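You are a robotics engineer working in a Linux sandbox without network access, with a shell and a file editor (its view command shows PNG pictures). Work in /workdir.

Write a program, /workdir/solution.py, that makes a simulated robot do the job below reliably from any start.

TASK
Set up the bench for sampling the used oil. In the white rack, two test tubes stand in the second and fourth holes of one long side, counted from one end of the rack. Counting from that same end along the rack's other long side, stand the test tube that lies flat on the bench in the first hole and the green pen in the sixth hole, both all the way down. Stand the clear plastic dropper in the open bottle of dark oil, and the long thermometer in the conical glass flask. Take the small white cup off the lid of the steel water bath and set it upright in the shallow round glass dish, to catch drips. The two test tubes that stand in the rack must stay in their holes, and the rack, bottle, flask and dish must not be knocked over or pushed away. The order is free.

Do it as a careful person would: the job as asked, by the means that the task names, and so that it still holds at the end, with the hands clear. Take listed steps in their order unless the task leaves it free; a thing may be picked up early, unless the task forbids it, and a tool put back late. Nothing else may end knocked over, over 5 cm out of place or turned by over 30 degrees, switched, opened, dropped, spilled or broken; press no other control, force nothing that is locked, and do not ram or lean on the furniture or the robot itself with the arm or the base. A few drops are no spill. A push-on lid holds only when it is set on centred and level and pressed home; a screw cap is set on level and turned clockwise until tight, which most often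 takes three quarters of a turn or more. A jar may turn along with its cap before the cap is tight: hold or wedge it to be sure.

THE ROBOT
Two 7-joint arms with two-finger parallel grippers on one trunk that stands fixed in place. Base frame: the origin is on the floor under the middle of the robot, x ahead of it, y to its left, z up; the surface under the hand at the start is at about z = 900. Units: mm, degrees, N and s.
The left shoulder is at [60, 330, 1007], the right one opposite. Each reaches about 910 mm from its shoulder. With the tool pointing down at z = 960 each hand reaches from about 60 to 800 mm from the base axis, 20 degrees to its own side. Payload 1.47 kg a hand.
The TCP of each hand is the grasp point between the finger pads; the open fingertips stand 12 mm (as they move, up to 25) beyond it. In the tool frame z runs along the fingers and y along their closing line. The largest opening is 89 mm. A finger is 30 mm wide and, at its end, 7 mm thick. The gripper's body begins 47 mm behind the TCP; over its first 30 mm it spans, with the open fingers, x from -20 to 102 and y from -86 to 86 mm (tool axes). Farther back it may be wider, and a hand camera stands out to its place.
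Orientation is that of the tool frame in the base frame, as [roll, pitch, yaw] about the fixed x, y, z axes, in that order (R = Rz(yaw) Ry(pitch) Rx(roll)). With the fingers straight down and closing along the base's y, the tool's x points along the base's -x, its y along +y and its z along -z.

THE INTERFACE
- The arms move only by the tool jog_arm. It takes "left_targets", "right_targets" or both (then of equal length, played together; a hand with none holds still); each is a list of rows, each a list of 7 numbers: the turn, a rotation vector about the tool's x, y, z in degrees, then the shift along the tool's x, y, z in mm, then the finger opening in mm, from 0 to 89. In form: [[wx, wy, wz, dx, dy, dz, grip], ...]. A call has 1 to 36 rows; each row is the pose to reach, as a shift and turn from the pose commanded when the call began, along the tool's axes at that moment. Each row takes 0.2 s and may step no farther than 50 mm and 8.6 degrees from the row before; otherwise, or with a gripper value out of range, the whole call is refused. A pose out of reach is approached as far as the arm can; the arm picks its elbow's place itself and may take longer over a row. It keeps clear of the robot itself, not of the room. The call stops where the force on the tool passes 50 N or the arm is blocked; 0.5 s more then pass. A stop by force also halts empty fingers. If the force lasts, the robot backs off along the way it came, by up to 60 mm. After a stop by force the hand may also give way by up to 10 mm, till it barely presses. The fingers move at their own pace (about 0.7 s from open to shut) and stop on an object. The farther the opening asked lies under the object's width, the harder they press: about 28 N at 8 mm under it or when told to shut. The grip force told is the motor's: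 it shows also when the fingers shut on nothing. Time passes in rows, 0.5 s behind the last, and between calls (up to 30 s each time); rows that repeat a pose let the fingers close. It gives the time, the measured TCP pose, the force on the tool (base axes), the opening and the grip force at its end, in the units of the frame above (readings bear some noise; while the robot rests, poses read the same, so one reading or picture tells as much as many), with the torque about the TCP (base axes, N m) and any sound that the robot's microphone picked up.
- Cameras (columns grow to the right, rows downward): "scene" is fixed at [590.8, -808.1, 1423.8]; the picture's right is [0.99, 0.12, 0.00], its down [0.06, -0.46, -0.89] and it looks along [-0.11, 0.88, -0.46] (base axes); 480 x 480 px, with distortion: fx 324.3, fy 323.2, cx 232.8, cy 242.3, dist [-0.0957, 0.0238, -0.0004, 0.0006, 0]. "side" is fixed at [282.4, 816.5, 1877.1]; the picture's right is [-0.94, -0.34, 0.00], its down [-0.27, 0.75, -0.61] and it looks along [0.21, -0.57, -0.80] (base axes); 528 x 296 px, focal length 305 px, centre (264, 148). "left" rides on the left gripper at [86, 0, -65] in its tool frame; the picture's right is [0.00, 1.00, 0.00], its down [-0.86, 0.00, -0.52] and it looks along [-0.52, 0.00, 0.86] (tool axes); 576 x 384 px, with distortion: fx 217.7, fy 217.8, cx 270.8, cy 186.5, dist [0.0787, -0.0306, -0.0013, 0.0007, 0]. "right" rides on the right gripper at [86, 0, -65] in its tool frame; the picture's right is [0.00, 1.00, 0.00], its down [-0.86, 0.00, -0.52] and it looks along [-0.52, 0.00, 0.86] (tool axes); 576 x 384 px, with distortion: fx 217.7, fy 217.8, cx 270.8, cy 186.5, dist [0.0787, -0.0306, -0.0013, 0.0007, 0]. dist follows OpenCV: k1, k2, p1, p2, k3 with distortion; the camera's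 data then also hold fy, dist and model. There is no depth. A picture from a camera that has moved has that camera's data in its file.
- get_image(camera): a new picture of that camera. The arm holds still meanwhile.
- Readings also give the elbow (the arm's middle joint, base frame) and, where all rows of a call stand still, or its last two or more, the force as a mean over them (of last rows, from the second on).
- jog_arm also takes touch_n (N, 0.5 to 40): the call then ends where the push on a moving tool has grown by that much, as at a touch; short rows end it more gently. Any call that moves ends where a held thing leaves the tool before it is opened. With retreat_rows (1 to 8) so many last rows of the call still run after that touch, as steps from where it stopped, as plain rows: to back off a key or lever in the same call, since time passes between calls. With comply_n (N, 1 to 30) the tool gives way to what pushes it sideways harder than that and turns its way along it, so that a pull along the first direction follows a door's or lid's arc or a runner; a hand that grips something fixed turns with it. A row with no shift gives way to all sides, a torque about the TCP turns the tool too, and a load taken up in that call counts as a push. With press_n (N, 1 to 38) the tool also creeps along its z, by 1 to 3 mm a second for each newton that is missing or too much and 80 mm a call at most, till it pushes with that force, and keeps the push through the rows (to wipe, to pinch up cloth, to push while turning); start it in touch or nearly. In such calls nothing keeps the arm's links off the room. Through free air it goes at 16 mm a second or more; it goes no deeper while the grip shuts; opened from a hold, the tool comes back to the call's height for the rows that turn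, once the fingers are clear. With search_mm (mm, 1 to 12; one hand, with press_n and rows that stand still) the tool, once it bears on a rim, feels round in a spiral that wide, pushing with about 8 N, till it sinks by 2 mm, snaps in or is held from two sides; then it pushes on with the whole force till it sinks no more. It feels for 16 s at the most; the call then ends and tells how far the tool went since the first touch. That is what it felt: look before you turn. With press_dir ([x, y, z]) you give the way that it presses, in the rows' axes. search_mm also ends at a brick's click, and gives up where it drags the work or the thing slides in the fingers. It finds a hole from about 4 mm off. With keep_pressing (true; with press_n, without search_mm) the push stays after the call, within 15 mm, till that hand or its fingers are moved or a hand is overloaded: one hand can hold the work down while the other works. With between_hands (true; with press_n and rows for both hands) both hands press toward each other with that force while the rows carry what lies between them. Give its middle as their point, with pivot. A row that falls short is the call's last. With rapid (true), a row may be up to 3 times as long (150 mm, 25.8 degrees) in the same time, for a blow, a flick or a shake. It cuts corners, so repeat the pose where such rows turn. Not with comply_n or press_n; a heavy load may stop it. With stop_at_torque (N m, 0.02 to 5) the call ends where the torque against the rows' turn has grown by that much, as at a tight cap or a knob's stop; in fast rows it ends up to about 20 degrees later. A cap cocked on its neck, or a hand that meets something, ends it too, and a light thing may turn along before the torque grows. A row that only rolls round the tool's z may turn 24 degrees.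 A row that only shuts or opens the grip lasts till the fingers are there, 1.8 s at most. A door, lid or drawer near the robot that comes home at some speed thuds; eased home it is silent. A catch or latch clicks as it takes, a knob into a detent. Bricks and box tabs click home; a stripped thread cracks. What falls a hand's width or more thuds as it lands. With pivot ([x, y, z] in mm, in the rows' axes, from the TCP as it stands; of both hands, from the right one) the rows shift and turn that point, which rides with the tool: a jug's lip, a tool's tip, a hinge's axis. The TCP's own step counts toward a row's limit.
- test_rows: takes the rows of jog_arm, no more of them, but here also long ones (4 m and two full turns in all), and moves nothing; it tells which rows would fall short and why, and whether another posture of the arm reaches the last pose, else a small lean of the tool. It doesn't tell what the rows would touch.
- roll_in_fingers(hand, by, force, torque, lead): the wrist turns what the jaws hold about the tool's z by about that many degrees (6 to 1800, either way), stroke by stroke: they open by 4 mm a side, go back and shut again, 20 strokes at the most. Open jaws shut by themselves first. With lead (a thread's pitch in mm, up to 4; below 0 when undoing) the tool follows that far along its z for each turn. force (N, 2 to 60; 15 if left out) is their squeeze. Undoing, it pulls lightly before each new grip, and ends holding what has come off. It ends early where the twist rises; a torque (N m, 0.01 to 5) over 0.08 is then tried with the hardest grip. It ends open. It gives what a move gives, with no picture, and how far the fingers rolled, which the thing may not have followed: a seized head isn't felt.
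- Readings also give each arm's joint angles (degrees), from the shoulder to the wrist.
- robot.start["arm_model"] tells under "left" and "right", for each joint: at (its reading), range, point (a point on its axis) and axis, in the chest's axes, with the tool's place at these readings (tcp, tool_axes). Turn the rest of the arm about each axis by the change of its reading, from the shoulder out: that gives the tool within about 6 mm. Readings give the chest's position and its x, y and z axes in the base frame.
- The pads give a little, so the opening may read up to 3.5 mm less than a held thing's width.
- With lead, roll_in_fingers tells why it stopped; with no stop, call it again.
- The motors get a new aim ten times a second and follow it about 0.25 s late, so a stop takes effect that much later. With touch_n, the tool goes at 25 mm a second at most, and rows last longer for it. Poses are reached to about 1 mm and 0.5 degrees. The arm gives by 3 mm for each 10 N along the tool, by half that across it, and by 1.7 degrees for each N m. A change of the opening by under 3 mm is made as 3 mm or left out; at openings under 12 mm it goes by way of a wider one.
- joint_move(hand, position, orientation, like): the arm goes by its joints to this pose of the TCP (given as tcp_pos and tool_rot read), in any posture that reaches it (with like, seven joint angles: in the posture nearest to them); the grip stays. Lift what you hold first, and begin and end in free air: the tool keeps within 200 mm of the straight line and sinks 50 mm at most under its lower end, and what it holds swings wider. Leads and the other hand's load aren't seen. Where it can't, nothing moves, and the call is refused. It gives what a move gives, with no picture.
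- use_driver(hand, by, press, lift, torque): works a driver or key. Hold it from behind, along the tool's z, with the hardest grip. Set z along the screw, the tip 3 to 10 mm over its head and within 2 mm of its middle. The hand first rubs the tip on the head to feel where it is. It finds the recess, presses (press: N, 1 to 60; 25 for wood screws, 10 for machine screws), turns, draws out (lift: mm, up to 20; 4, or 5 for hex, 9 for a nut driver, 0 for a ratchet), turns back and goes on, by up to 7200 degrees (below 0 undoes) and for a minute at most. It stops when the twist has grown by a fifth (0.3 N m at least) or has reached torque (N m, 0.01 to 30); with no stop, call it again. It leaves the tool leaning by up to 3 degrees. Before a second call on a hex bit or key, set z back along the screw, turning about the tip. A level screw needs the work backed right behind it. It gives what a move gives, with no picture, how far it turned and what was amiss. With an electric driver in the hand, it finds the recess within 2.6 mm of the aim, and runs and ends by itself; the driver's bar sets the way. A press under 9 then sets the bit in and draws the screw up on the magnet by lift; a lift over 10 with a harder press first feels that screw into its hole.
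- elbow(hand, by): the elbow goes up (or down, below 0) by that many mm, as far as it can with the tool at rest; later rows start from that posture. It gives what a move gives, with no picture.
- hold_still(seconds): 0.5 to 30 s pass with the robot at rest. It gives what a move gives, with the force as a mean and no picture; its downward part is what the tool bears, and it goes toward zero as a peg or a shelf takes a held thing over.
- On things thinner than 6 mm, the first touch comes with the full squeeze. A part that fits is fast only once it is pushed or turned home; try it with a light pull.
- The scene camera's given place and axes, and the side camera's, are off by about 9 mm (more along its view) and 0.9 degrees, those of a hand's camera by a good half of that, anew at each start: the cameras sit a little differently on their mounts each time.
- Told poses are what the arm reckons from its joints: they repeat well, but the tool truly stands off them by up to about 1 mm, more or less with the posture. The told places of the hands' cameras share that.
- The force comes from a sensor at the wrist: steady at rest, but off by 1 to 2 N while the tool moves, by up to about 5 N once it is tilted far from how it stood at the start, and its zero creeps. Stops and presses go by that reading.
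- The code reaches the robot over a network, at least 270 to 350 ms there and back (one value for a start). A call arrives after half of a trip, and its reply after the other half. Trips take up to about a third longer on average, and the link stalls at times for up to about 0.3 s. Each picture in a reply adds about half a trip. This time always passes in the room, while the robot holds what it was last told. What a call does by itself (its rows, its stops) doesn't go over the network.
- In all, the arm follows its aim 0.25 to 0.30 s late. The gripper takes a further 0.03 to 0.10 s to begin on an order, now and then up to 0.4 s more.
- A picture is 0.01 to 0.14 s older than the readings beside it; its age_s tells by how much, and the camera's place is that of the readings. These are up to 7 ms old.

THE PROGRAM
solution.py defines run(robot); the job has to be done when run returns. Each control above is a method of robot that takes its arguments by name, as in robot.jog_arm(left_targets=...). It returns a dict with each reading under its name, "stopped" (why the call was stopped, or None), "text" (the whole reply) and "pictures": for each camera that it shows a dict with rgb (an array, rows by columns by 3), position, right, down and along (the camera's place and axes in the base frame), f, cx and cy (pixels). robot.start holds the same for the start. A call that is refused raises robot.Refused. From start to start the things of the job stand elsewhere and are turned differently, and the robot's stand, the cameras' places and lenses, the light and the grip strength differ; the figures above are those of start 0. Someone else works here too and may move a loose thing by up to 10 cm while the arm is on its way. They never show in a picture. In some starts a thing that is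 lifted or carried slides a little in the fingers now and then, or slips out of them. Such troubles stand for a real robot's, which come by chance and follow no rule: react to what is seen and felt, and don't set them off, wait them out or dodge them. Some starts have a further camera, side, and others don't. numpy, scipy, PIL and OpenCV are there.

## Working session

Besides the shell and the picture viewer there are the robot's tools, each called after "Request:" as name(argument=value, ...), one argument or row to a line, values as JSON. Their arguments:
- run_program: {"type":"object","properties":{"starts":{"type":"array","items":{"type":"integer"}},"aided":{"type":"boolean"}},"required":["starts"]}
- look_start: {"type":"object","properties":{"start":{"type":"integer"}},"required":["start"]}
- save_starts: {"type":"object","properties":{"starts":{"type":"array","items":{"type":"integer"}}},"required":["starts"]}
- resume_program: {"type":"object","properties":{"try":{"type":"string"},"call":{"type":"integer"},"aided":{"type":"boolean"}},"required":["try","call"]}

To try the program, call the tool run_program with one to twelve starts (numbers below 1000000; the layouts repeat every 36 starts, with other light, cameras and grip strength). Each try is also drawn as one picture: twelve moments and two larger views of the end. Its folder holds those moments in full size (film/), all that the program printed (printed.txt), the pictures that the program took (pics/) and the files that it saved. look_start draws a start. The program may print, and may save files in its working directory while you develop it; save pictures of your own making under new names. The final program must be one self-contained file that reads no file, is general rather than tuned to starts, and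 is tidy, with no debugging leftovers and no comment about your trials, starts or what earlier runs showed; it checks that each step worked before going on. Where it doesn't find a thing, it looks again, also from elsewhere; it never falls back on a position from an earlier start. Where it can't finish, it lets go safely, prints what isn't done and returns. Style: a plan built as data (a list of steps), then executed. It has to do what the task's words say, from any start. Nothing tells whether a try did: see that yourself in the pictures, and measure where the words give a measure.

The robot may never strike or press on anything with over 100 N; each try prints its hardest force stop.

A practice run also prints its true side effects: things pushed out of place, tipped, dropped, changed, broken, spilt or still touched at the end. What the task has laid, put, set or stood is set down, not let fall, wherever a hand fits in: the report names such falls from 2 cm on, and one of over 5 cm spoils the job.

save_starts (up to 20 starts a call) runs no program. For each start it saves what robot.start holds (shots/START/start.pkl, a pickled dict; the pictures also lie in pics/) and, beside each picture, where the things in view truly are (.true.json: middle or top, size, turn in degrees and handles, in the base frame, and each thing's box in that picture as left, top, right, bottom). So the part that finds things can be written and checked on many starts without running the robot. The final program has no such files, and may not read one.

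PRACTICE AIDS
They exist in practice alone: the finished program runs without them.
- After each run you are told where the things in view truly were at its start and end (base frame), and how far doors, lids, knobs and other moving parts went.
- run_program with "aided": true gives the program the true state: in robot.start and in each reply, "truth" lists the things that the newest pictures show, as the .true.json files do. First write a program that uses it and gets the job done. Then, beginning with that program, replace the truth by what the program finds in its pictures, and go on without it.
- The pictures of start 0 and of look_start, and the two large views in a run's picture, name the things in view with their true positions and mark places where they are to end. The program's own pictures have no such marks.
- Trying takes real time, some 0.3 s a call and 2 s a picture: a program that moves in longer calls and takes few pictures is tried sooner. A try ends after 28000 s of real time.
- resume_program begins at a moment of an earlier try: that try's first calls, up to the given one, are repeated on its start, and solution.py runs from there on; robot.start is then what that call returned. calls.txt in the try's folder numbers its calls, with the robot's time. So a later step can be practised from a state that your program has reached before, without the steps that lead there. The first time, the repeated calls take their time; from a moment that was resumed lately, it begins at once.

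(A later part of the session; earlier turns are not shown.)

```bash
cd /workdir; cat parts/p91_move.py parts/p92_find.py
```

```text
# ---------------------------------------------------------------- getting about

class Mover:
    """Takes the arms through the room as it is known."""

    def __init__(self, robot):
        self.arms = Arms(robot)
        for view in self.arms.start_views:
            if view.hand:
                fit_mount_to_fingers(view)
                view.layers.pop('clear', None)
        self.bench = Bench(find_bench(self.arms.start_views))
        self.rest = {hand: self.choose_rest(hand) for hand in HANDS}

    def space(self, hand, without=(), opening=None, other_at_rest=False):
        arms, other = self.arms, OTHER[hand]
        spheres = arms.spheres(other, self.rest[other] if other_at_rest else None)
        return Space(hand, self.bench.solids(without), spheres, opening or arms.opening[hand], arms.load[hand])

    def rate(self, hand, ways, without=(), now=None):
        """The best of the ways for this arm with the other one at rest: (cost, posture, way), or None."""
        now = self.arms.joints(hand) if now is None else now
        return self.space(hand, without, 40.0, True).best_posture(now, ways) if ways else None

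    def go(self, hand, ways, without=(), near=None):
        """Takes the hand to the start of the best way that it can get to, and gives that way."""
        self.park(OTHER[hand])
        shunned = []
        for _ in range(4):
            space = self.space(hand, without)
            best = space.best_posture(self.arms.joints(hand) if near is None else near, ways, shunned)
            if best is None:
                break
            if self.arms.travel(hand, space, best[1], [self.bench.tall_things()]):
                return best[2]
            shunned.append(best[1])
        raise Setback('there is no free way for the arm')

    def choose_rest(self, hand):
        """A folded posture as far from the work as the room allows."""
        q = np.array([[swing, lift, 0.0, 95, 0, 80 - lift, 0] for swing in range(-120, 1, 10) for lift in (-30, -45)])
        room = Space(hand, self.bench.solids(), np.array([[0, 0, -1e3, 1]]), 89.0).gap(q)
        over_bench = self.bench.local(link_frames(hand, q)[:, 7, :3, 3])[:, 0]
        cost = np.maximum(over_bench - 100, 0) / 10 + np.abs(q[:, 0] + 60) / 10 + np.maximum(60 - room, 0)
        return q[cost.argmin()]

    def park(self, hand):
        goal = np.r_[self.rest[hand][:6], np.clip(self.arms.joints(hand)[6], -90, 90)]
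        for _ in range(2):
            resting = np.linalg.norm(self.arms.tool(hand)[:3, 3] - link_frames(hand, goal)[7, :3, 3]) < 20
            if resting or self.arms.travel(hand, self.space(hand), goal, [self.bench.tall_things()]):
                return
        raise Setback('there is no free way for the arm')
# ---------------------------------------------------------------- looking for the things

# The score from which a thing counts as seen, in the order in which they are looked for.
SURE = {'bottle': 0.28, 'flask': 0.3, 'dish': 0.3, 'pen': 0.55, 'thermometer': 0.45, 'dropper': 0.45, 'test tube': 0.36,
        'cup': 0.3, 'rack': 0.3}
CLEAR_LEAD = 0.07
PLAINLY = 1.4  # a vessel that scores under this multiple of that gets a close look, as the arms must steer round it
LID_SPOTS = ((565, 620, LID_Z), (565, 400, LID_Z))


def length_of(name):
    return RODS[name].length if name in RODS else 0.0


def eyes_of(views):
    return [view.eye for view in views]


def is_new(tool, others):
    return np.all(np.linalg.norm((np.reshape(others, (-1, 4, 4)) - tool)[:, :3, 3], axis=1) > 30)


class Finder(Mover):
    """Looks with the hands' cameras, and keeps the bench's places up to date."""

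    def __init__(self, robot):
        super().__init__(robot)
        self.rack_visit = 0

    def look_ways(self, hand, name, target, distance, unlike=()):
        without = (name, 'bench', 'unseen', 'standing tubes', *RODS, *(('bath',) if on_lid(target) else ()))
        arms, least_lean = self.arms, {'bottle': 25, 'flask': 25, 'rack': 15}.get(name, 0)
        return view_ways(self.bench, arms.mounts[hand], hand, target, distance, arms.opening[hand], arms.load[hand],
                         unlike, without, least_lean)

    def look_at(self, name, target, distance, unlike=(), hand=None, near=None):
        """A view of a thing's place, not from near the points in unlike: by the given, the laden or the better hand."""
        hands = [hand] if hand else [h for h in HANDS if self.arms.load[h] is not None] or HANDS
        ways = {h: self.look_ways(h, name, target, distance, unlike) for h in hands}
        if len(hands) > 1:
            hands = sorted(hands, key=lambda h: (self.rate(h, ways[h]) or [np.inf])[0])
        self.go(hands[0], ways[hands[0]], near=near)
        view = self.arms.look(hands[0])
        if len(hands) > 1 and view.is_dazzled(target):
            with suppress(Setback):
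                return self.look_at(name, target, distance, unlike, hands[1])
        return view

    def survey(self, views, wanted):
        """Further looks, till every part of the bench is covered that many times in these views and the new ones."""
        points, screens = survey_points(self.bench), self.bench.screens(())
        need = np.maximum(wanted - sum(coverage(view, points, screens) for view in views), np.zeros(len(points)))
        options = {view.hand: survey_ways(self.bench, view, points) for view in self.arms.start_views if view.hand}
        chosen, taken = [], [view.tool for view in views]
        for _ in range(12):
            options = {hand: [option for option in options[hand] if is_new(option[0], taken)] for hand in HANDS}
            gains = {hand: [np.minimum(need, covered) @ need for _, covered in options[hand]] for hand in HANDS}
            most = max(max(gains[hand], default=0) for hand in HANDS)
            if most < 4:
                break
            ways = {hand: [(70 * (1 - gain / most), [tool], covered)
                           for gain, (tool, covered) in zip(gains[hand], options[hand]) if gain > 3] for hand in HANDS}
            rated = [(best, hand) for hand in HANDS if (best := self.rate(hand, ways[hand], now=EASY_POSTURE))]
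            if not rated:
                break
            (_, posture, way), hand = min(rated, key=lambda r: r[0][0])
            chosen.append((hand, posture, way))
            taken += way[1]
            need = np.maximum(need - way[2], 0)
        new = []
        for hand in HANDS:
            mine = [c for c in chosen if c[0] == hand]
            while mine:
                _, _, way = mine.pop(int(np.argmin([sweep(c[1] - self.arms.joints(hand)) for c in mine])))
                with suppress(Setback):
                    self.go(hand, [way])
                    new.append(self.arms.look(hand))
        return new

    def sight_rack(self, view, frame):
        """Notes where the holes show in the view, to refine that hand's mount; tells whether enough of them did."""
        near, score = search_rack([view], frame[:3, 3], 24, bearing(frame[:3, 0]) + np.arange(-3.0, 3.1, 1.5))
        pixels, good = sight_holes(view, near)
        if score > 0.2 and good.sum() > 5:
            view.mount.sightings.append((self.rack_visit, frame, view, pixels, good))
        return score > 0.2 and good.sum() > 5

    def find_rack(self, views, hands=HANDS):
        """Finds the rack and its standing tubes, and with its holes how the hands' cameras truly sit."""
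        frame, score = search_rack(views, apply(self.bench.frame, [650, 0, 0]), 900, np.arange(0.0, 180.0, 3.0))
        note('rack', score)
        if score < 0.8 * SURE['rack']:
            return False
        self.bench.places['rack'] = Rack(frame, 1)
        self.rack_visit += 1
        middle = frame[:3, 3]
        sighted = [view for view in views if view.worth(middle, 2.8) > 0.8 and self.sight_rack(view, frame)]
        for round_number in range(3):
            for hand in sorted(hands, key=lambda hand: hand != views[-1].hand):
                mine = [view for view in sighted if view.hand == hand]
                for _ in range(1 + (len(mine) < 2 and not round_number)):
                    with suppress(Setback):
                        views.append(self.look_at('rack', middle, 240.0, eyes_of(mine), hand))
                        mine.append(views[-1])
                        sighted.append(views[-1])
                        self.sight_rack(views[-1], frame)
            frames = refit_mounts(list(self.arms.mounts.values()))
            self.bench.places['rack'], lead = find_standing_tubes(views, frames.get(self.rack_visit, frame))
            note('standing tubes', lead)
            if lead > 0.2:
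                return True
        del self.bench.places['rack']
        return False

    def search(self, name, views, centre=None, size=None):
        """The likeliest place of a thing in the views, its score, and for a rod the lead of that way round."""
        bench = self.bench
        if centre is None:
            centre, size = apply(bench.frame, [650, 70, BENCH_Z]), (700, 1140)
        yaw = bearing(bench.frame[:3, 0])
        if on_lid(centre):
            lid = bench.furniture['bath'][0]
            return *search_ring(views, 'cup on the lid', centre, size, yaw,
                                allowed=lambda points: lid.distance(points - 60 * UP) < -5), 1.0
        screens = bench.screens_for(name)

        def allowed(points):
            ground = np.zeros(points.shape[:-1] + (4,))
            ground[..., :2], ground[..., 2] = points[..., :2], BENCH_Z + 6
            clear = gap(ground[..., None, :], screens) > (3 if name in RODS else 15)
            return clear & (bench.local(points)[..., 0] > BENCH_EDGE + (30 if name in TALL_VESSELS else 3))

        if name in RODS:
            return search_rod(views, name, centre, size, yaw, screens, allowed)
        return *search_ring(views, name, centre, size, yaw, screens, allowed), 1.0

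    def find(self, name, views, centre=None, size=None):
        """Finds a thing in the views, looking closer at the likeliest place till it is sure; tells whether it did."""
        if name == 'rack':
            return self.find_rack(views, [h for h in HANDS if self.arms.load[h] is not None] or HANDS)
        close = []
        for looks_left in (3, 2, 1, 0):
            place, score, lead = self.search(name, views, centre, size)
            if close:
                nearby = self.search(name, close, middle_of(name, place), 30 + length_of(name))
                note('close', name, place, score, lead, *nearby)
                place, score, lead = max((place, score, lead), nearby, key=lambda found: found[1])
            note(name, place, score, lead)
            sure = SURE[name] * (PLAINLY if name in VESSELS and not close else 1.0)
            if (score > sure and lead > CLEAR_LEAD) or (not looks_left and score > 0.7 * SURE[name]):
                self.bench.places[name] = place
                return True
            if not looks_left or score < (0.35 if close else 0.2) * SURE[name]:
                break
            with suppress(Setback):
                close.append(self.look_closely(name, place, close))
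                views.append(close[-1])
        return False

    def look_closely(self, name, place, earlier):
        """A close view of a thing; of a tube from beyond each end in turn, as its rim shows from the open side only."""
        eyes, target = eyes_of(earlier), middle_of(name, place)
        if name != 'test tube':
            return self.look_at(name, target, 290.0 if name == 'thermometer' else 220.0, eyes)
        outward = place.axis * (-1 if sum((eye - target) @ place.axis for eye in eyes) > 0 else 1)
        unlike = [*eyes, target + 200 * UP, target - 100 * outward + 170 * UP]
        return self.look_at(name, target + 70 * outward, 200.0, unlike)

    def find_anew(self, name):
        """Looks for a thing about where it was last, then wherever it may be."""
        bench = self.bench
        last = middle_of(name, bench.places.pop(name)) if name in bench.places else bench.lost.pop(name, None)
        if name in VESSELS or name == 'rack':
            bench.unseen = [bench.tall_things() if last is None else Column(last, 210.0, TUBE_TOP)]
        spots = ([] if last is None else [last]) + (list(apply(bench.frame, LID_SPOTS)) if name == 'cup' else [])
        try:
            for spot in spots:
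                views = []
                for distance in (260.0,) if on_lid(spot) else (340.0, 300.0):
                    with suppress(Setback):
                        views.append(self.look_at(name, spot, distance, eyes_of(views)))
                if views and self.find(name, views, spot, 300 + length_of(name)):
                    return
            if any(load is not None for load in self.arms.load.values()) or not self.find(name, self.survey([], 1.8)):
                raise Missing(f'the {name} is not to be seen')
        finally:
            bench.unseen = []

    def get_bearings(self):
        """Looks the bench over, and finds what stands and lies on it."""
        views = [view for view in self.arms.start_views if view.hand]
        views += self.survey(views, 1.5)
        self.find('rack', views)
        self.bench.reframe(find_bench(views, self.bench.frame))
        for again in (False, True):
            missing = [name for name in ('rack', *VESSELS, *SEARCH_ORDER) if name not in self.bench.places]
            if missing and again:
                views += self.survey(views, 3.0)
            for name in missing:
                self.find(name, views)
                if all(tall in self.bench.places for tall in ('rack', *TALL_VESSELS)):
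                    self.bench.unseen = []
        self.bench.unseen = []

    def seen_lying(self, view, name):
        """A rod as the view shows it at about its known place, or None if it does not lie there."""
        rod, screens = self.bench.places[name], self.bench.screens_for(name)
        seen, score, cover = fit_lying(view, name, rod, screens)
        if cover < 0.3:
            return rod
        for way, lead in ((rod, 0.04), (rod.reversed(RODS[name].length), 0.12)):
            other = fit_lying(view, name, way, screens, True)
            if other[1] / (max(other[2], cover) + 0.1) > score / (cover + 0.1) + lead:
                seen, score, cover = other
        note('lies', name, seen, score / cover)
        return seen if score / cover > 0.7 * SURE[name] else None

    def refresh(self, name, hand, target, near):
        """Makes sure of where a vessel or the rack stands, by a look with the hand that is about to go there."""
        views = []
        for _ in range(2):
            with suppress(Setback):
                views.append(self.look_at(name, target, 210.0, eyes_of(views), hand, near))
                place, score = self.sight(name, views[-1:], 30)
                off = np.linalg.norm((middle_of(name, place) - middle_of(name, self.bench.places[name]))[:2])
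                note('stands', name, place, score, off)
                if score > 0.8 * SURE[name] and off < 7:
                    self.bench.places[name] = place
                    return
        self.find_anew(name)

    def sight(self, name, views, size):
        """The likeliest place of a vessel or the rack near where it is thought to be, and its score."""
        known = self.bench.places[name]
        if name != 'rack':
            return self.search(name, views, np.r_[known[:2], BENCH_Z], size)[:2]
        yaws = bearing(known.frame[:3, 0]) + np.arange(-2.0, 2.1, 0.5)
        frame, score = search_rack(views, known.frame[:3, 3], size, yaws)
        return Rack(frame, known.side), score

    def has_moved(self, view, name):
        """Whether the view clearly shows a vessel or the rack away from its known place."""
        here, about = self.sight(name, [view], 20)[1], self.sight(name, [view], 260)[1]
        note('over', name, here, about)
        return about > max(SURE[name], 2.0 * here + 0.1)

    def check_neighbours(self, *names):
        """Makes sure that the tall vessels beside these things still stand where they did."""
        places = self.bench.places
        for vessel in TALL_VESSELS:
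            if vessel in places and vessel not in names and any(
                    np.linalg.norm((middle_of(name, places[name]) - places[vessel])[:2]) < 280 for name in names):
                with suppress(Setback, Missing):
                    if self.has_moved(self.look_at(vessel, places[vessel], 250.0), vessel):
                        self.find_anew(vessel)

    def is_in_place(self, name, into):
        """Whether the thing is to be seen standing where it belongs."""
        mouth, floor = self.bench.mouth(name, into)
        views, distance = [], 330.0 if name == 'thermometer' else 230.0
        for _ in range(3):
            with suppress(Setback):
                views.append(self.look_at(into, mouth + 25 * UP, distance, eyes_of(views)))
                if name in ('cup', 'test tube'):
                    score = search_ring(views[-1:], 'cup' if name == 'cup' else 'standing tube', mouth, 28)[1]
                else:
                    score = standing_likeness(views[-1], name, into, mouth, floor)
                note('in place', name, score)
                if score > 0.45 * SURE[name]:
                    return True
        return False
```

```bash
cd /workdir; cat parts/p93_work.py
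```

```text
# ---------------------------------------------------------------- the work

@dataclass
class Hold:
    """What a hand holds, and how: a rod with its grasp and its place in the tool frame, or the cup with its grasp."""
    hand: str
    name: str
    grasp: object
    rod: Rod = None


class Worker(Finder):
    """Takes the things up and puts them where they belong."""

    def __init__(self, robot):
        super().__init__(robot)
        self.hold = None
        self.misses = []    # (thing, grasp) for each grip that got nothing

    def doubt(self, name, grasp):
        """What a grasp costs more for having missed before."""
        return 8.0 * self.misses.count((name, grasp))

    def take_over(self, hold, load):
        self.hold, self.arms.load[hold.hand] = hold, load
        del self.bench.places[hold.name]

    def let_go(self, opening, rise):
        hand, self.hold = self.hold.hand, None
        self.arms.load[hand] = None
        self.arms.jog(hand, [shifted(self.arms.tool(hand), rise * UP)] * 3, [opening] * 3)

    def check_hold(self):
        if self.arms.width(self.hold.hand) < (3.0 if self.hold.rod else 2 * CUP_RADIUS - 4.5):
            raise Dropped(f'the {self.hold.name} has left the fingers')

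    # ------------------------------------------------------------ rods

    def choose_grasp(self, name, into):
        """The hand and grasp that best serve both to take the rod and to stand it in its place."""
        rod, best = self.bench.places[name], (np.inf, None, None)
        for cost, grasp in standing_grasps(name):
            cost += self.doubt(name, grasp)
            for hand in HANDS:
                if cost + 12 > best[0]:
                    break
                taking = self.rate(hand, grasp_ways(self.bench, hand, name, rod, grasp), (name,), EASY_POSTURE)
                if taking and cost + taking[0] + 6 < best[0]:
                    ways = insertion_ways(self.bench, hand, name, into, grasp.held(name, rod))
                    standing = self.rate(hand, ways, (name,), EASY_POSTURE)
                    if standing and cost + taking[0] + standing[0] < best[0]:
                        best = cost + taking[0] + standing[0], hand, grasp
        return best

    def best_takings(self, hand, name):
        """The two cheapest grasps by which this hand can take the rod up as it lies: (cost, hand, grasp)."""
        rod, found = self.bench.places[name], []
        for cost, grasp in shifting_grasps(name):
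            if len(found) < 3 or cost + 4 < min(f[0] for f in found):
                taking = self.rate(hand, grasp_ways(self.bench, hand, name, rod, grasp), (name,), EASY_POSTURE)
                found += [(cost + self.doubt(name, grasp) + taking[0], hand, grasp)] if taking else []
        return sorted(found, key=lambda f: f[0])[:2]

    def best_standings(self, hand, name, into):
        """The two cheapest grasps by which this hand can stand the rod in its place: (cost, hand, grasp)."""
        rod, found = self.bench.places[name], []
        for cost, grasp in standing_grasps(name):
            if sum(f[0] < cost + 10 for f in found) > 1:
                break
            ways = insertion_ways(self.bench, hand, name, into, grasp.held(name, rod))
            standing = self.rate(hand, ways, (name,), EASY_POSTURE)
            found += [(cost + standing[0], hand, grasp)] if standing else []
        return sorted(found, key=lambda f: f[0])[:2]

    def choose_shift(self, name, into):
        """How to lay a rod down where it can be taken for standing: cost, hand, grasp, and its new place."""
        bench = self.bench
        takings = [option for hand in HANDS for option in self.best_takings(hand, name)]
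        standings = [option for hand in HANDS for option in self.best_standings(hand, name, into)]

        def cheapest(options, spot):
            best = (np.inf, None, None)
            for cost, hand, grasp in sorted(options, key=lambda option: option[0]):
                if cost + 8 < best[0]:
                    step = self.rate(hand, grasp_ways(bench, hand, name, spot, grasp)[:2], (name,), EASY_POSTURE)
                    if step and cost + step[0] < best[0]:
                        best = cost + step[0], hand, grasp
            return best

        plans = []
        for cost, spot in free_spots(bench, name)[:400] if takings and standings else ():
            second = cheapest(standings, spot)
            first = cheapest(takings, spot) if second[1] else second
            if first[1]:
                plans.append((cost + first[0] + second[0], first[1], first[2], spot))
                if len(plans) == 14:
                    break
        return min(plans, key=lambda plan: plan[0], default=(np.inf, None, None, None))

    def come_over(self, hand, name, grasp, hover):
        """Comes down from the hover, looking on the way; gives the pose to grip at, or None if the rod has moved."""
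        arms, bench, opening = self.arms, self.bench, grasp.opening(name)
        planned = grasp.tool(bench.places[name], opening)
        seen = self.seen_lying(arms.look(hand), name)
        if seen is None and name not in bench.found_again:
            return self.look_again(name)
        rod = bench.places[name] = seen or bench.places[name]
        tool = grasp.tool(rod, opening)
        distance, angle = pose_gap(tool, planned)
        way = (0, [hover, shifted(tool, 30 * UP), tool])
        if distance > 20 or angle > 8 or not clear_ways([way], bench.solids((name, 'bench')), opening, 1.0):
            return None
        arms.glide(hand, way[1][1:2])
        seen = self.seen_lying(arms.look(hand), name)
        moved = seen is None or np.linalg.norm(seen.at(grasp.grip) - rod.at(grasp.grip)) > 20
        if moved and name not in bench.found_again:
            arms.glide(hand, [hover])
            return self.look_again(name)
        arms.glide(hand, [shifted(tool, 7 * UP)])
        return tool

    def take_rod(self, hand, name, grasp):
        """Takes the lying rod and lifts it; False if it does not lie where it was thought to."""
        arms, bench, kind, opening = self.arms, self.bench, RODS[name], grasp.opening(name)
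        arms.grip(hand, opening)
        hover = self.go(hand, grasp_ways(bench, hand, name, bench.places[name], grasp))[1][0]
        tool = self.come_over(hand, name, grasp, hover)
        if tool is None:
            return False
        bench.found_again.discard(name)
        arms.feel(hand, shifted(tool, -5 * UP))
        landed, back = arms.tool(hand), [shifted(tool, 30 * UP), hover]
        if landed[2, 3] - tool[2, 3] < 2.5:
            seat, snug = shifted(landed, TIP_ROOM * UP), 2 * kind.radius + 4
            if grasp.roll:
                arms.jog(hand, [seat] * 2, [snug] * 2)
                seat = shifted(seat, grasp.tool(bench.places[name], snug)[:3, 3] - tool[:3, 3])
            arms.jog(hand, [seat] * 3, [arms.opening[hand], 0.0, 0.0])
            note('grip', name, landed[2, 3] - tool[2, 3], arms.width(hand))
            if (2 * kind.radius - 4 if grasp.grip in kind.grips else 4.0) < arms.width(hand) < 2 * kind.radius + 4:
                held = grasp.held(name, bench.places[name])
                self.take_over(Hold(hand, name, grasp, held), rod_spheres(name, held))
                arms.glide(hand, back)
                self.check_hold()
                return True
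            arms.grip(hand, opening)
        note('missed', name, landed[2, 3] - tool[2, 3])
        self.misses.append((name, grasp))
        arms.glide(hand, back)
        self.find_anew(name)
        return False

    def forget(self, name):
        """Has a thing looked for again before the next try."""
        self.bench.lost[name] = middle_of(name, self.bench.places.pop(name))

    def look_again(self, name):
        """Finds a thing anew, and notes if it has not moved after all."""
        before = middle_of(name, self.bench.places[name])
        self.find_anew(name)
        if np.linalg.norm(middle_of(name, self.bench.places[name]) - before) < 20:
            self.bench.found_again.add(name)

    def lay_rod(self, spot):
        arms, hand, name, grasp = self.arms, self.hold.hand, self.hold.name, self.hold.grasp
        hover, low, down = self.go(hand, grasp_ways(self.bench, hand, name, spot, grasp))[1]
        arms.glide(hand, [low, shifted(down, 14 * UP)])
        for force in (2.5, 7.0):
            if arms.tool(hand)[2, 3] > down[2, 3] + 4:
                arms.feel(hand, shifted(down, -5 * UP), force)
        self.let_go(grasp.opening(name), 1.0 + abs(grasp.roll) / 8)
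        self.bench.places[name] = spot
        arms.glide(hand, [low, hover])

    def insert(self, into):
        """Stands the held rod in its place; where it meets the rim, it is tried as if it had turned in the fingers."""
        arms, bench, hand, name, held = self.arms, self.bench, self.hold.hand, self.hold.name, self.hold.rod
        best = self.rate(hand, insertion_ways(bench, hand, name, into, held))
        if not best:
            raise Setback('there is no way into the ' + into)
        self.refresh(into, hand, bench.mouth(name, into)[0], best[1])
        azimuth, lean = self.go(hand, insertion_ways(bench, hand, name, into, held))[2]
        if self.has_moved(arms.look(hand), into):
            self.find_anew(into)
            azimuth, lean = self.go(hand, insertion_ways(bench, hand, name, into, held))[2]
        mouth, lever = bench.mouth(name, into)[0], self.hold.grasp.grip
        for offset in np.array([0, 1, 2, -1, 3, -2, 4]) * MOUTH_STEP[into]:
            turned = held.turned(lever, np.degrees(offset / lever))
            above, down, back, fall = insertion(bench, name, into, turned, azimuth, lean)
            axis = unit(above[:3, 3] - down[:3, 3])
            near = shifted(above, (mouth[2] + 18 - CARRY_Z) / axis[2] * axis)
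            arms.glide(hand, [near])
            arms.look(hand)  # DEV
            arms.feel(hand, shifted(down, np.clip(fall, -20.0, 0.0) * axis))
            self.check_hold()
            left = (arms.tool(hand)[:3, 3] - down[:3, 3]) @ axis
            note('left to go', name, offset, left)
            if left < 18:
                self.let_go(release_opening(name), 0.5)
                bench.stood[name] = into
                back = shifted(back, max(left, 0.0) * axis)
                return arms.glide(hand, [back, shifted(back, 60 * UP)], 15.0)
            arms.glide(hand, [near], 15.0)
        arms.glide(hand, [above])
        raise Setback(f'the {name} does not go into the {into}')

    def stand(self, name, into):
        """Takes a rod and stands it in its place; one that lies awkwardly is first laid down elsewhere."""
        shifted_already = False
        for _ in range(6):
            cost, hand, grasp = self.choose_grasp(name, into)
            note('grasp', name, cost, hand, grasp)
            if hand is None or (cost > 45 and not shifted_already):
                shift_cost, shifter, first, spot = self.choose_shift(name, into)
                note('shift', name, shift_cost, shifter, first)
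                if shift_cost < cost:
                    if self.take_rod(shifter, name, first):
                        self.lay_rod(spot)
                        shifted_already = True
                    continue
            if hand is None:
                break
            if self.take_rod(hand, name, grasp):
                return self.insert(into)
        self.forget(name)
        raise Setback('there is no way to take the ' + name)

    # ------------------------------------------------------------ the cup

    def in_dish(self):
        return np.r_[self.bench.places['dish'][:2], VESSELS['dish'].floor_z + CUP_HEIGHT]

    def choose_cup_grasp(self):
        """The hand and grasp that best serve both to take the cup and to set it in the dish."""
        bench, best = self.bench, (np.inf, None, None)
        for grasps in CUP_GRASPS:
            for grasp, hand in product(grasps, HANDS):
                taking = self.rate(hand, cup_ways(bench, bench.places['cup'], grasp), ('cup',), EASY_POSTURE)
                setting = taking and self.rate(hand, cup_ways(bench, self.in_dish(), grasp), ('cup',), EASY_POSTURE)
                if setting and taking[0] + setting[0] + self.doubt('cup', grasp) < best[0]:
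                    best = taking[0] + setting[0] + self.doubt('cup', grasp), hand, grasp
            if best[1] and not self.doubt('cup', best[2]):
                break
        return best

    def take_cup(self, hand, grasp):
        """Takes the cup and lifts it; False if it does not stand where it was thought to."""
        arms, bench = self.arms, self.bench
        arms.grip(hand, CUP_OPENING)
        _, (away, _, _), azimuth = self.go(hand, cup_ways(bench, bench.places['cup'], grasp))
        for height in (48, 25):
            rim, score, _ = self.search('cup', [arms.look(hand)], bench.places['cup'], 16)
            note('stands', 'cup', rim, score)
            if score > 0.6 * SURE['cup']:
                bench.places['cup'] = rim
            elif 'cup' not in bench.found_again:
                arms.glide(hand, [away])
                self.look_again('cup')
                return False
            arms.glide(hand, [grasp.tool(bench.places['cup'], azimuth, height)])
        down, lifted = (grasp.tool(bench.places['cup'], azimuth, height) for height in (0, 48))
        bench.found_again.discard('cup')
        arms.feel(hand, down)
        landed = arms.tool(hand)[2, 3] < down[2, 3] + 7
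        if landed and -4.5 < arms.grip(hand, 2 * CUP_RADIUS - 6) - 2 * CUP_RADIUS < 3:
            note('grip', 'cup', arms.tool(hand)[2, 3] - down[2, 3], pose_gap(arms.tool(hand), down)[0], arms.width(hand))
            self.take_over(Hold(hand, 'cup', grasp), np.array([[*grasp.held(), 24.0]]))
            arms.glide(hand, [lifted, away])
            self.check_hold()
            return True
        note('missed', 'cup', arms.tool(hand)[2, 3] - down[2, 3], arms.width(hand))
        self.misses.append(('cup', grasp))
        arms.grip(hand, CUP_OPENING)
        arms.glide(hand, [lifted, away])
        self.find_anew('cup')
        return False

    def put_cup(self, rim, into=None):
        arms, hand, grasp = self.arms, self.hold.hand, self.hold.grasp
        _, (away, lifted, down), azimuth = self.go(hand, cup_ways(self.bench, rim, grasp))
        if into and self.has_moved(arms.look(hand), into):
            self.forget(into)
            raise Setback(f'the {into} has been moved')
        arms.glide(hand, [lifted, grasp.tool(rim, azimuth, 18)])
        arms.feel(hand, grasp.tool(rim, azimuth, -6), 2.5)
        self.check_hold()
        note('left to go', 'cup', arms.tool(hand)[2, 3] - down[2, 3])
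        if arms.tool(hand)[2, 3] > down[2, 3] + 8:
            arms.glide(hand, [lifted, away])
            raise Setback('the cup came down on something')
        self.let_go(CUP_OPENING, 0.5)
        self.bench.places['cup'] = rim
        arms.glide(hand, [lifted, away])

    def choose_lid_place(self, hand, grasp):
        """A place before the lid's handle to which this grasp can bring the cup for a firm one, or None."""
        rated = []
        for rim in apply(self.bench.frame, [[497, y, LID_Z + CUP_HEIGHT] for y in (620, 560, 500, 440)]):
            steps = [self.rate(hand, cup_ways(self.bench, rim, g), ('cup',)) for g in (grasp, CupGrasp(45))]
            rated += [(steps[0][0] + steps[1][0], rim)] if all(steps) else []
        return min(rated, key=lambda option: option[0], default=(np.inf, None))[1]

    def set_upright(self, name, into):
        """Takes the cup and sets it in the dish; one that is hard to reach is first brought nearer on the lid."""
        bench, shifted_already = self.bench, False
        for _ in range(6):
            _, hand, grasp = self.choose_cup_grasp()
            note('cup', hand, grasp)
            if hand is None:
                break
            to_shift = not grasp.firm and not shifted_already and on_lid(bench.places[name])
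            nearer = self.choose_lid_place(hand, grasp) if to_shift else None
            if not self.take_cup(hand, grasp):
                continue
            if nearer is not None:
                self.put_cup(nearer)
                shifted_already = True
                continue
            best = self.rate(hand, cup_ways(bench, self.in_dish(), grasp))
            self.refresh(into, hand, bench.places[into], best[1] if best else None)
            self.put_cup(self.in_dish(), into)
            bench.stood[name] = into
            return
        self.forget(name)
        raise Setback('there is no way to take the cup')

    # ------------------------------------------------------------ steps, and what to do after a setback

    def free_hand(self):
        """Lays down what is still held on a free part of the bench, or notes where it was lost."""
        arms, bench, hold = self.arms, self.bench, self.hold
        if hold is None:
            return
        with suppress(Dropped):
            arms.call('hold_still', seconds=1.0)
            self.check_hold()
            for _, spot in free_spots(bench, hold.name if hold.rod else 'pen')[:120]:
                rim = np.r_[middle_of('pen', spot)[:2], BENCH_Z + CUP_HEIGHT]
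                ways = (grasp_ways(bench, hold.hand, hold.name, spot, hold.grasp) if hold.rod
                        else cup_ways(bench, rim, hold.grasp))
                if self.rate(hold.hand, ways):
                    return self.lay_rod(spot) if hold.rod else self.put_cup(rim)
            raise Setback(f'there is no place to lay the {hold.name} down')
        below = apply(arms.tool(hold.hand), arms.load[hold.hand][:, :3].mean(0))
        over_bath = bench.furniture['bath'][0].distance(np.r_[below[:2], LID_Z - 30]) < 0
        bench.lost[hold.name] = np.r_[below[:2], LID_Z if over_bath else BENCH_Z]
        self.let_go(40.0, 0.0)

    def attempt(self, step):
        """One try at a step, with a look at what came of it."""
        bench, still_held = self.bench, self.hold and self.hold.name
        self.free_hand()
        if still_held == step.thing and step.thing in bench.places:
            self.forget(step.thing)  # it may not have been held as was thought
        for name in (step.into, step.thing):
            if name not in bench.places:
                self.find_anew(name)
        self.check_neighbours(step.thing, step.into)
        bench.stood.pop(step.thing, None)
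        getattr(self, step.action)(step.thing, step.into)
        if not self.is_in_place(step.thing, step.into):
            bench.lost[step.thing] = np.r_[bench.mouth(step.thing, step.into)[0][:2], BENCH_Z]
            bench.places.pop(step.thing, None)
            raise Setback(f'the {step.thing} is not to be seen in its place')

    def carry_out(self, step):
        """Tries a step till it is done; gives what went wrong in the end, or None."""
        for _ in range(TRIES):
            try:
                return self.attempt(step)
            except Exception as setback:  # whatever it is, the hands must still be freed and the other steps tried
                note('SETBACK', type(setback).__name__, setback)
                trouble = setback
                if isinstance(setback, Missing):
                    break
        return str(trouble)

    def withdraw(self):
        """Sets down what is still held, and takes both arms away from the work."""
        with suppress(Exception):
            self.free_hand()
        for hand in HANDS:
            with suppress(Exception):
                self.park(hand)


@dataclass(frozen=True)
class Step:
    action: str
    thing: str
    into: str


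# The tall thermometer comes last, so that it is not in the way of the rest.
PLAN = [
    Step('stand', 'test tube', 'rack'),
    Step('stand', 'pen', 'rack'),
    Step('stand', 'dropper', 'bottle'),
    Step('set_upright', 'cup', 'dish'),
    Step('stand', 'thermometer', 'flask'),
]
TRIES = 3
ROUNDS = 2  # a step that has failed is taken up again after the others


def run(robot):
    worker = Worker(robot)
    with suppress(Exception):  # what is not found now is looked for again at its step
        worker.get_bearings()
    open_steps = dict.fromkeys(PLAN)
    for _ in range(ROUNDS):
        open_steps = {step: trouble for step in open_steps if (trouble := worker.carry_out(step))}
    worker.withdraw()
    for step, trouble in open_steps.items():
        print(f'Not done: the {step.thing} in the {step.into} ({trouble}).')
```

```bash
cd /workdir; cat parts/p2_space.py parts/p7_arms.py
```

```text
# ---------------------------------------------------------------- what the arms must keep clear of

def beads(a, b, radius, end_radius=None, spacing=0.6):
    """Spheres (x, y, z, r) strung from a to b."""
    end_radius = radius if end_radius is None else end_radius
    n = 1 + int(np.ceil(np.linalg.norm(np.subtract(b, a)) / (spacing * min(radius, end_radius))))
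    return np.linspace([*a, radius], [*b, end_radius], n)


ARM_SPHERES = (
    (0, beads((0, 0, -260), (0, 0, 0), 58, spacing=1.0)),
    (1, np.concatenate([beads((0, 0, 0), (0, 0, 80), 54), beads((0, 0, 80), (0, -120, 65), 54),
                        beads((0, -130, 0), (0, -200, 0), 50)])),
    (2, beads((0, 0, -80), (52, 0, 0), 52)),
    (3, np.concatenate([beads((0, 0, 0), (0, 0, 85), 50), beads((0, 0, 85), (77, -80, 80), 48),
                        beads((77, -100, 0), (77, -200, 0), 45)])),
    (4, np.concatenate([beads((0, 0, -130), (0, 50, -50), 42), beads((0, 50, -50), (0, 50, 0), 43)])),
    (5, np.concatenate([beads((0, 0, 0), (76, -15, 0), 45), beads((76, -15, 0), (76, 85, 0), 41),
                        [[45, 35, 0, 40]]])),
)
LINK_SPHERES = {'right': ARM_SPHERES,
                'left': tuple((i, s * ([1, 1, -1, 1] if i % 2 else [1, -1, 1, 1])) for i, s in ARM_SPHERES)}


def fingertip(opening):
    """How far the fingertips stand beyond the TCP."""
    return 25.3 - 13.1 * (abs(opening - 20.0) / 69.0) ** 2.2


BODY_SPHERES = np.concatenate([
    beads((0, -29, -68), (0, 29, -68), 24), beads((0, -23, -95), (0, 23, -95), 31),
    beads((0, -15, -125), (0, 15, -125), 38), beads((40, 0, -130), (90, 0, -90), 11, spacing=1.5),
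    [[95, 0, -82, 26], [-43, 0, -100, 27], [0, 45, -160, 15], [0, -45, -160, 15]]])


@lru_cache(maxsize=None)
def hand_spheres(opening):
    """The gripper with its camera and fingers, in the tool frame."""
    parts = [BODY_SPHERES]
    half, tip = opening / 2, fingertip(opening)
    for side in (-1, 1):
        parts += [beads((-11, side * (half + 3.5), tip - 4), (11, side * (half + 3.5), tip - 4), 4, spacing=2)]
        parts += [beads((x, side * (half + 7), tip - 17), (x, side * (half + 8), tip - 48), 8, spacing=1.4)
                  for x in (-7, 7)]
        parts += [beads((0, side * (half + 15), tip - 56), (0, side * (48 + 0.55 * half), -50), 15, spacing=1.2),
                  [[0, side * (42 + 0.3 * half), -66, 16]]]
    return np.concatenate(parts)


def arm_spheres(hand, joints):
    """Spheres of the arm's links for postures (n, 7), shape (n, m, 4), and the tool poses."""
    frames = link_frames(hand, joints)
    return np.concatenate([placed(frames[:, i], s) for i, s in LINK_SPHERES[hand]], 1), frames[:, 7]


def placed(frames, spheres):
    """Spheres carried by frames (n, 4, 4)."""
    out = np.empty((len(frames), len(spheres), 4))
    out[..., :3] = spheres[:, :3] @ frames[:, :3, :3].swapaxes(1, 2) + frames[:, None, :3, 3]
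    out[..., 3] = spheres[:, 3]
    return out


class Box:
    def __init__(self, frame, low, high):
        self.inverse = np.linalg.inv(frame)
        self.middle, self.half = np.add(high, low) / 2, np.subtract(high, low) / 2

    def distance(self, points):
        d = np.abs(apply(self.inverse, points) - self.middle) - self.half
        return np.linalg.norm(np.maximum(d, 0), axis=-1) + np.minimum(d.max(-1), 0)


class Capsule:
    def __init__(self, a, b, radius):
        self.a, self.span, self.radius = np.array(a, float), np.subtract(b, a), radius

    def distance(self, points):
        d = points - self.a
        t = np.clip(d @ self.span / max(self.span @ self.span, 1e-9), 0, 1)
        return np.linalg.norm(d - t[..., None] * self.span, axis=-1) - self.radius


class Column:
    """An upright cylinder."""

    def __init__(self, centre, radius, top):
        self.centre, self.radius, self.top = np.array(centre[:2], float), radius, top

    def distance(self, points):
        side = np.linalg.norm(points[..., :2] - self.centre, axis=-1) - self.radius
        above = points[..., 2] - self.top
        return np.hypot(np.maximum(side, 0), np.maximum(above, 0)) + np.minimum(np.maximum(side, above), 0)


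def gap(spheres, solids):
    """Least distance from each set of spheres (..., m, 4) to the solids."""
    least = np.full(spheres.shape[:-2], 1e3)
    points = np.ascontiguousarray(spheres[..., :3])
    for solid in solids:
        least = np.minimum(least, (solid.distance(points) - spheres[..., 3]).min(-1))
    return least


def mutual_gap(a, b):
    """Least distance between sets of spheres (n, i, 4) and (n, j, 4) or (j, 4)."""
    pa, pb = a[..., :3], b[..., :3]
    square = (pa ** 2).sum(-1)[..., :, None] + (pb ** 2).sum(-1)[..., None, :] - 2 * pa @ pb.swapaxes(-1, -2)
    return (np.sqrt(np.maximum(square, 0)) - a[..., :, None, 3] - b[..., None, :, 3]).min((-1, -2))


TRUNK = [Box(np.eye(4), (-140, -440, 0), (170, 440, 745)), Capsule((-60, 0, 740), (-60, 0, 1480), 40),
         Box(np.eye(4), (-130, -110, 1430), (30, 110, 1560)), Box(np.eye(4), (-600, -900, 0), (-245, 900, 1800))]
NEAR_SHOULDER = sum(len(s) for i, s in ARM_SPHERES if i <= 2)
BEYOND_ELBOW = sum(len(s) for i, s in ARM_SPHERES if i <= 3)
BASE_COLUMN = len(ARM_SPHERES[0][1])
JOINT_SWEEP = np.array([12, 12, 8, 9, 4, 5, 2.5])  # about how many mm the hand moves for a degree of each joint
EASY_POSTURE = np.array([25, 5, 0, 85, 0, 50, 0])
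EASY_RANGE = np.array([75, 55, 70, 70, 100, 100, 150])
LINK_ROOM = 18.0
ROUTE_ROOM = 32.0


class Space:
    """The room as one arm meets it, with a given opening and load."""

    def __init__(self, hand, solids, other_arm, opening, load=None):
        self.hand, self.solids, self.other_arm = hand, list(solids) + TRUNK, other_arm
        self.tool = hand_spheres(opening)
        if load is not None:
            self.tool = np.concatenate([self.tool, load])

    def tool_gap(self, tools):
        return gap(placed(np.reshape(tools, (-1, 4, 4)), self.tool), self.solids)

    def link_gap(self, joints):
        links, tools = arm_spheres(self.hand, np.reshape(joints, (-1, 7)))
        tool = placed(tools, self.tool)
        moving = links[:, BASE_COLUMN:]
        own = mutual_gap(np.concatenate([links[:, BEYOND_ELBOW:], tool], 1), links[:, :NEAR_SHOULDER])
        own = np.minimum(own, mutual_gap(tool, links[:, NEAR_SHOULDER:BEYOND_ELBOW]))
        other = mutual_gap(np.concatenate([moving, tool], 1), self.other_arm)
        return np.minimum(gap(moving, self.solids), np.minimum(own + 10, other - 15))

    def gap(self, joints):
        joints = np.reshape(joints, (-1, 7))
        return np.minimum(self.link_gap(joints), self.tool_gap(link_frames(self.hand, joints)[:, 7]))

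    def route(self, start, goal, rng, wary_of=()):
        """Postures to pass on the way to the goal (grown from both ends, then shortened), or None.

        It keeps clear of all that is known, and out of the solids in wary_of as far as its ends allow."""
        ends = np.array([start, goal])

        def room(joints):
            links, tools = arm_spheres(self.hand, joints)
            whole = np.concatenate([links[:, NEAR_SHOULDER:], placed(tools, self.tool)], 1)
            return np.stack([self.gap(joints), gap(whole, wary_of) + ROUTE_ROOM], 1)

        end_room = room(ends) - [4, 12]

        def free(a, b):
            way = np.linspace(a, b, 2 + int(sweep(b - a) / 30))
            for part in (way[2::6], way):
                needed = np.minimum((end_room + 0.06 * sweep(part[:, None] - ends)[..., None]).min(1), ROUTE_ROOM)
                if len(part) and (room(part) < needed).any():
                    return False
            return True

        def grow(tree, aim, longest):
            nodes, parents = tree
            near = int(np.argmin(sweep(np.array(nodes) - aim)))
            step = aim - nodes[near]
            new = nodes[near] + step * min(1.0, longest / max(sweep(step), 1e-6))
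            if not free(nodes[near], new):
                return None
            nodes.append(new)
            parents.append(near)
            return new

        def branch(tree):
            nodes, parents = tree
            chain, i = [], len(nodes) - 1
            while i >= 0:
                chain.append(nodes[i])
                i = parents[i]
            return chain

        def shorten(way):
            for _ in range(3):
                way = [p for a, b in zip(way, way[1:]) for p in (a, (a + b) / 2)] + [way[-1]]
                short, i = [way[0]], 0
                while i < len(way) - 1:
                    i = next((j for j in range(len(way) - 1, i + 1, -1) if free(way[i], way[j])), i + 1)
                    short.append(way[i])
                way = short
            return way

        if free(start, goal):
            return [goal]
        trees = [([start], [-1]), ([goal], [-1])]
        for k in range(300 if wary_of else 1200):
            slack = 35 + k / 8
            aim = rng.uniform(np.maximum(ends.min(0) - slack, JOINT_LOW + 6),
                              np.minimum(ends.max(0) + slack, JOINT_HIGH - 6))
            new = grow(trees[k % 2], aim, rng.uniform(200, 700))
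            if new is not None and grow(trees[1 - k % 2], new, 1e9) is not None:
                return shorten(branch(trees[0])[::-1] + branch(trees[1])[1:])[1:]
        return None

    def best_posture(self, now, ways, shunned=()):
        """Of ways (cost, corners, ...) the cheapest that the arm can track: (cost, first posture, way), or None."""
        best = None
        for way in sorted(ways, key=lambda w: w[0]):
            if best is not None and way[0] + 8 > best[0]:
                break
            corners = way[1]
            q = postures(self.hand, corners[0], 7.0)
            q = q[joint_margin(q) > 4]
            for bad in shunned:
                q = q[np.abs(q - bad).max(1) > 20]
            if not len(q):
                continue
            cost = way[0] + posture_cost(q, now)
            keep = np.argsort(cost)[:40]
            q, cost = q[keep], cost[keep]
            room, margin = self.link_gap(q), joint_margin(q)
            keep = np.argsort(cost + tightness(room, margin))[:14]
            keep = keep[room[keep] > LINK_ROOM]
            if not len(keep) or (best is not None and (cost + tightness(room, margin))[keep].min() > best[0]):
                continue
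            q, cost, room, margin = q[keep], cost[keep], room[keep], margin[keep]
            if len(corners) > 1:
                track, ok = follow(self.hand, q, along(corners, 40.0, 10.0)[1:])
                room = np.minimum(room, self.link_gap(track).reshape(len(q), -1).min(1))
                margin = np.where(ok, np.minimum(margin, joint_margin(track).min(1)), -1.0)
            cost = np.where((room > LINK_ROOM) & (margin > 3), cost + tightness(room, margin), np.inf)
            if np.isfinite(cost.min()) and (best is None or cost.min() < best[0]):
                best = float(cost.min()), q[cost.argmin()], way
        return best


def sweep(change):
    """Roughly how far the hand moves for a change of the joints."""
    return (np.abs(change) * JOINT_SWEEP).sum(-1)


def posture_cost(joints, now):
    """Grows with the way from the present posture and with how contorted the arm is."""
    contortion = np.maximum(np.abs(joints - EASY_POSTURE) - EASY_RANGE, 0).sum(-1)
    wrist_bent_back = np.maximum(10 - joints[..., 5], 0)
    return sweep(joints - now) / 200 + contortion / 12 + wrist_bent_back / 4


def tightness(room, margin):
    return 0.4 * np.maximum(65 - room, 0) + 0.6 * np.maximum(22 - margin, 0)
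# ---------------------------------------------------------------- the robot

LONGEST_HOP = np.array([24, 22, 24, 22, 24, 22, 40])


class Trouble(Exception):
    """Something did not go as planned."""


class Setback(Trouble):
    """A move could not be made, or did not do what it should."""


class Dropped(Trouble):
    """What the hand held has left it."""


class Missing(Trouble):
    """A thing is nowhere to be seen."""


class Arms:
    """The robot's calls, in terms of poses and postures."""

    def __init__(self, robot):
        self.robot, self.readings = robot, robot.start
        self.opening = {hand: 89.0 for hand in HANDS}
        self.load = {hand: None for hand in HANDS}
        self.rng = np.random.default_rng(0)
        pictures = robot.start['pictures']
        self.mounts = {hand: Mount(np.linalg.inv(self.tool(hand)) @ picture_pose(pictures[hand])) for hand in HANDS}
        self.start_views = [self.view(camera, picture) for camera, picture in pictures.items()]

    def tool(self, hand):
        rotation = Rotation.from_euler('xyz', self.readings[hand + '_tool_rot'], degrees=True)
        return pose(rotation.as_matrix(), self.readings[hand + '_tcp_pos'])

    def joints(self, hand):
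        return np.array(self.readings[hand + '_joint angles'], float)

    def width(self, hand):
        return self.readings[hand + '_gripper_width']

    def spheres(self, hand, joints=None):
        """The whole arm, as it stands or in another posture."""
        links, tools = arm_spheres(hand, (self.joints(hand) if joints is None else joints)[None])
        parts = [hand_spheres(self.opening[hand])] + ([] if self.load[hand] is None else [self.load[hand]])
        return np.concatenate([links[0], placed(tools, np.concatenate(parts))[0]])

    def view(self, camera, picture):
        if camera not in HANDS:
            return View(picture)
        return View(picture, camera, self.tool(camera), self.mounts[camera], self.width(camera), self.load[camera])

    def look(self, camera):
        return self.view(camera, self.robot.get_image(camera=camera)['pictures'][camera])

    def call(self, control, **arguments):
        """Gives why the call was stopped, or None."""
        self.readings = getattr(self.robot, control)(**arguments)
        return self.readings['stopped']

    def jog(self, hand, tools, openings=None, **options):
        """Plays the poses as rows; gives why it was stopped, or None."""
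        openings = [self.opening[hand]] * len(tools) if openings is None else openings
        for first in range(0, len(tools), 36):
            inverse = np.linalg.inv(self.tool(hand))
            rows = [[*Rotation.from_matrix(step[:3, :3]).as_rotvec(degrees=True), *step[:3, 3], opening]
                    for step, opening in zip(inverse @ np.array(tools[first:first + 36]), openings[first:])]
            stopped = self.call('jog_arm', **{hand + '_targets': np.array(rows, float).tolist()}, **options)
            self.opening[hand] = rows[-1][6]
            if stopped:
                return stopped
        return None

    def glide(self, hand, corners, mm=25.0, opening=None):
        """Straight ways through free air."""
        if opening is not None:
            self.opening[hand] = opening
        self.expect_no_stop(hand, self.jog(hand, along([self.tool(hand), *corners], mm)[1:]))
        if pose_gap(self.tool(hand), corners[-1])[0] > 6:
            raise Setback('the arm fell short')

    def feel(self, hand, goal, force=3.0):
        """Goes slowly toward the goal until something is touched; tells whether it was."""
        stopped = self.jog(hand, between(self.tool(hand), goal, 3.0), touch_n=force)
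        if stopped and 'as much as was asked' not in stopped:
            self.expect_no_stop(hand, stopped)
        return bool(stopped)

    def grip(self, hand, opening):
        self.jog(hand, [self.tool(hand)], [opening])
        return self.width(hand)

    def expect_no_stop(self, hand, stopped):
        if stopped:
            raise (Setback if 'force' in stopped or self.load[hand] is None else Dropped)(stopped)

    def travel(self, hand, space, goal, wary_of):
        """Goes to a posture by the joints, round all that is known to be in the way; tells whether it got there."""
        for _ in range(3):
            now = self.joints(hand)
            if sweep(goal - now) < 8:
                return True
            route = space.route(now, goal, self.rng, wary_of) or space.route(now, goal, self.rng)
            if route is None:
                break
            if all(self.hop(hand, q) for a, b in zip([now] + route, route) for q in hops(a, b)):
                return True
        return False

    def hop(self, hand, goal):
        """One short move by the joints; tells whether the arm came to about that posture."""
        tool = link_frames(hand, goal)[7]
        with warnings.catch_warnings():
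            warnings.simplefilter('ignore')
            angles = Rotation.from_matrix(tool[:3, :3]).as_euler('xyz', degrees=True)
        try:
            self.expect_no_stop(hand, self.call('joint_move', hand=hand, position=tool[:3, 3].tolist(),
                                                orientation=angles.tolist(), like=goal.tolist()))
        except self.robot.Refused:
            now = self.joints(hand)
            return np.abs(goal - now).max() > 12 and self.hop(hand, (now + goal) / 2) and self.hop(hand, goal)
        elbows = link_frames(hand, np.array([self.joints(hand), goal]))[:, 3, :3, 3]
        return np.linalg.norm(elbows[0] - elbows[1]) < 30 and np.abs(self.joints(hand) - goal)[3:].max() < 25


def hops(a, b):
    """Postures from a (left out) to b, so near each other that joint_move keeps to them."""
    return np.linspace(a, b, 2 + int((np.abs(b - a) / LONGEST_HOP).max()))[1:]
```

```bash
cd /workdir; cat dev/k10.py; cat dev/z6.py | head -60; cat dev/stub_cup.txt; cat dev/stub.txt; cat dev/ed.py
```

```text
# where on the lid the cup can be taken
from z6 import *
for n in eval(sys.argv[1]):
    w=setup(n,'cup',{k:ALL[k] for k in list(ALL)[:3]});b=w.bench;print('layout',n,b.frame[:2,3].round(),round(bearing(b.frame[:3,0])));t0=time.time()
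    for x in (640,600,590,580,570,563,556,547,538,530,520,500):
        row=''
        for y in (700,680,665,640,620,600,570,540):
            b.places['cup']=apply(b.frame,[x,y,1208.]);g=None
            if abs(x-547)<20 and abs(y-653)<20 and np.hypot(x-547,y-653)<20: row+='   #  ';continue
            for grasps in CUP_GRASPS:
                g=next((g for g in grasps if w.rate('left',cup_ways(b,b.places['cup'],g),('cup',),EASY_POSTURE)),None)
                if g: break
            row+='%5s '%(fmt(None,g) if g else '-')
        print(x,row,flush=True)
from dry import *
def setup(n,name,done):
    K.clear();K.update(true_places(LAY[n]),room=room_of(n))
    tap=Tap(Dry(n));TAP[:]=[tap];W.clear();lib.note=lambda *a:None;w=Worker(tap);quick(w)
    for k,into in done.items(): w.bench.places.pop(k,None);w.bench.stood[k]=into
    return w
ALL={'test tube':'rack','pen':'rack','dropper':'bottle','cup':'dish'}
if __name__=='__main__':
    name='thermometer';w=setup(21,name,ALL);b=w.bench
    print('bench frame',b.frame[:3,3],bearing(b.frame[:3,0]))
    for x in (765,775,783,790):
        rod=b.places[name]=lying(name,[x,-536],86);t0=time.time()
        print(x,w.choose_grasp(name,'flask'),[w.best_takings(h,name) for h in HANDS],round(time.time()-t0))
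    rod=b.places[name]=lying(name,[783,-536],86);h='right'
    for c,g in shifting_grasps(name):
        if g.roll: continue
        tool=g.tool(rod,g.opening(name));q=postures(h,tool);q=q[joint_margin(q)>4]
        if len(q):
            ways=grasp_ways(b,h,name,rod,g)
            print(g,'n',len(q),'hand gap %.0f'%gap(placed(tool[None],hand_spheres(g.opening(name))),b.solids((name,'bench')))[0],'ways',len(ways),'link %.0f'%w.space(h,(name,),40.,True).link_gap(q).max(),[len(postures(h,shifted(tool,r*UP))) for r in (30,80,120,165)])
import sys
sys.path.insert(0,'/workdir/dev')
import aid, lib, numpy as np
from aid import run
lib.PLAN[:]=[p for p in lib.PLAN if p.thing=='cup']
BEHIND={468:(565,610),469:(573,600),470:(582,620)}.get(aid.start_no())
if BEHIND:
    def hide(s,name,into):
        rim=lib.apply(s.bench.frame,[*BEHIND,1208]);real=s.bench.places['cup'];s.bench.places['cup']=rim
        _,hand,grasp=s.choose_cup_grasp();s.bench.places['cup']=real;print('hide',hand,grasp)
        if hand and s.take_cup(hand,grasp): s.put_cup(rim)
        s.find_anew('cup');print('now at',s.bench.local(s.bench.places['cup']).round());s.set_upright(name,into)
    lib.Worker.hide=hide;lib.PLAN[:]=[lib.Step('hide','cup','dish')]
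import sys
sys.path.insert(0,'/workdir/dev')
from aid import run
def sub(p,*pairs):
    p='/workdir/parts/'+p.removesuffix('.py')+'.py' if not p.startswith('/') else p
    s=open(p).read()
    for a,b in pairs:
        assert s.count(a)>=1,(p,a)
        s=s.replace(a,b)
    open(p,'w').write(s)
```

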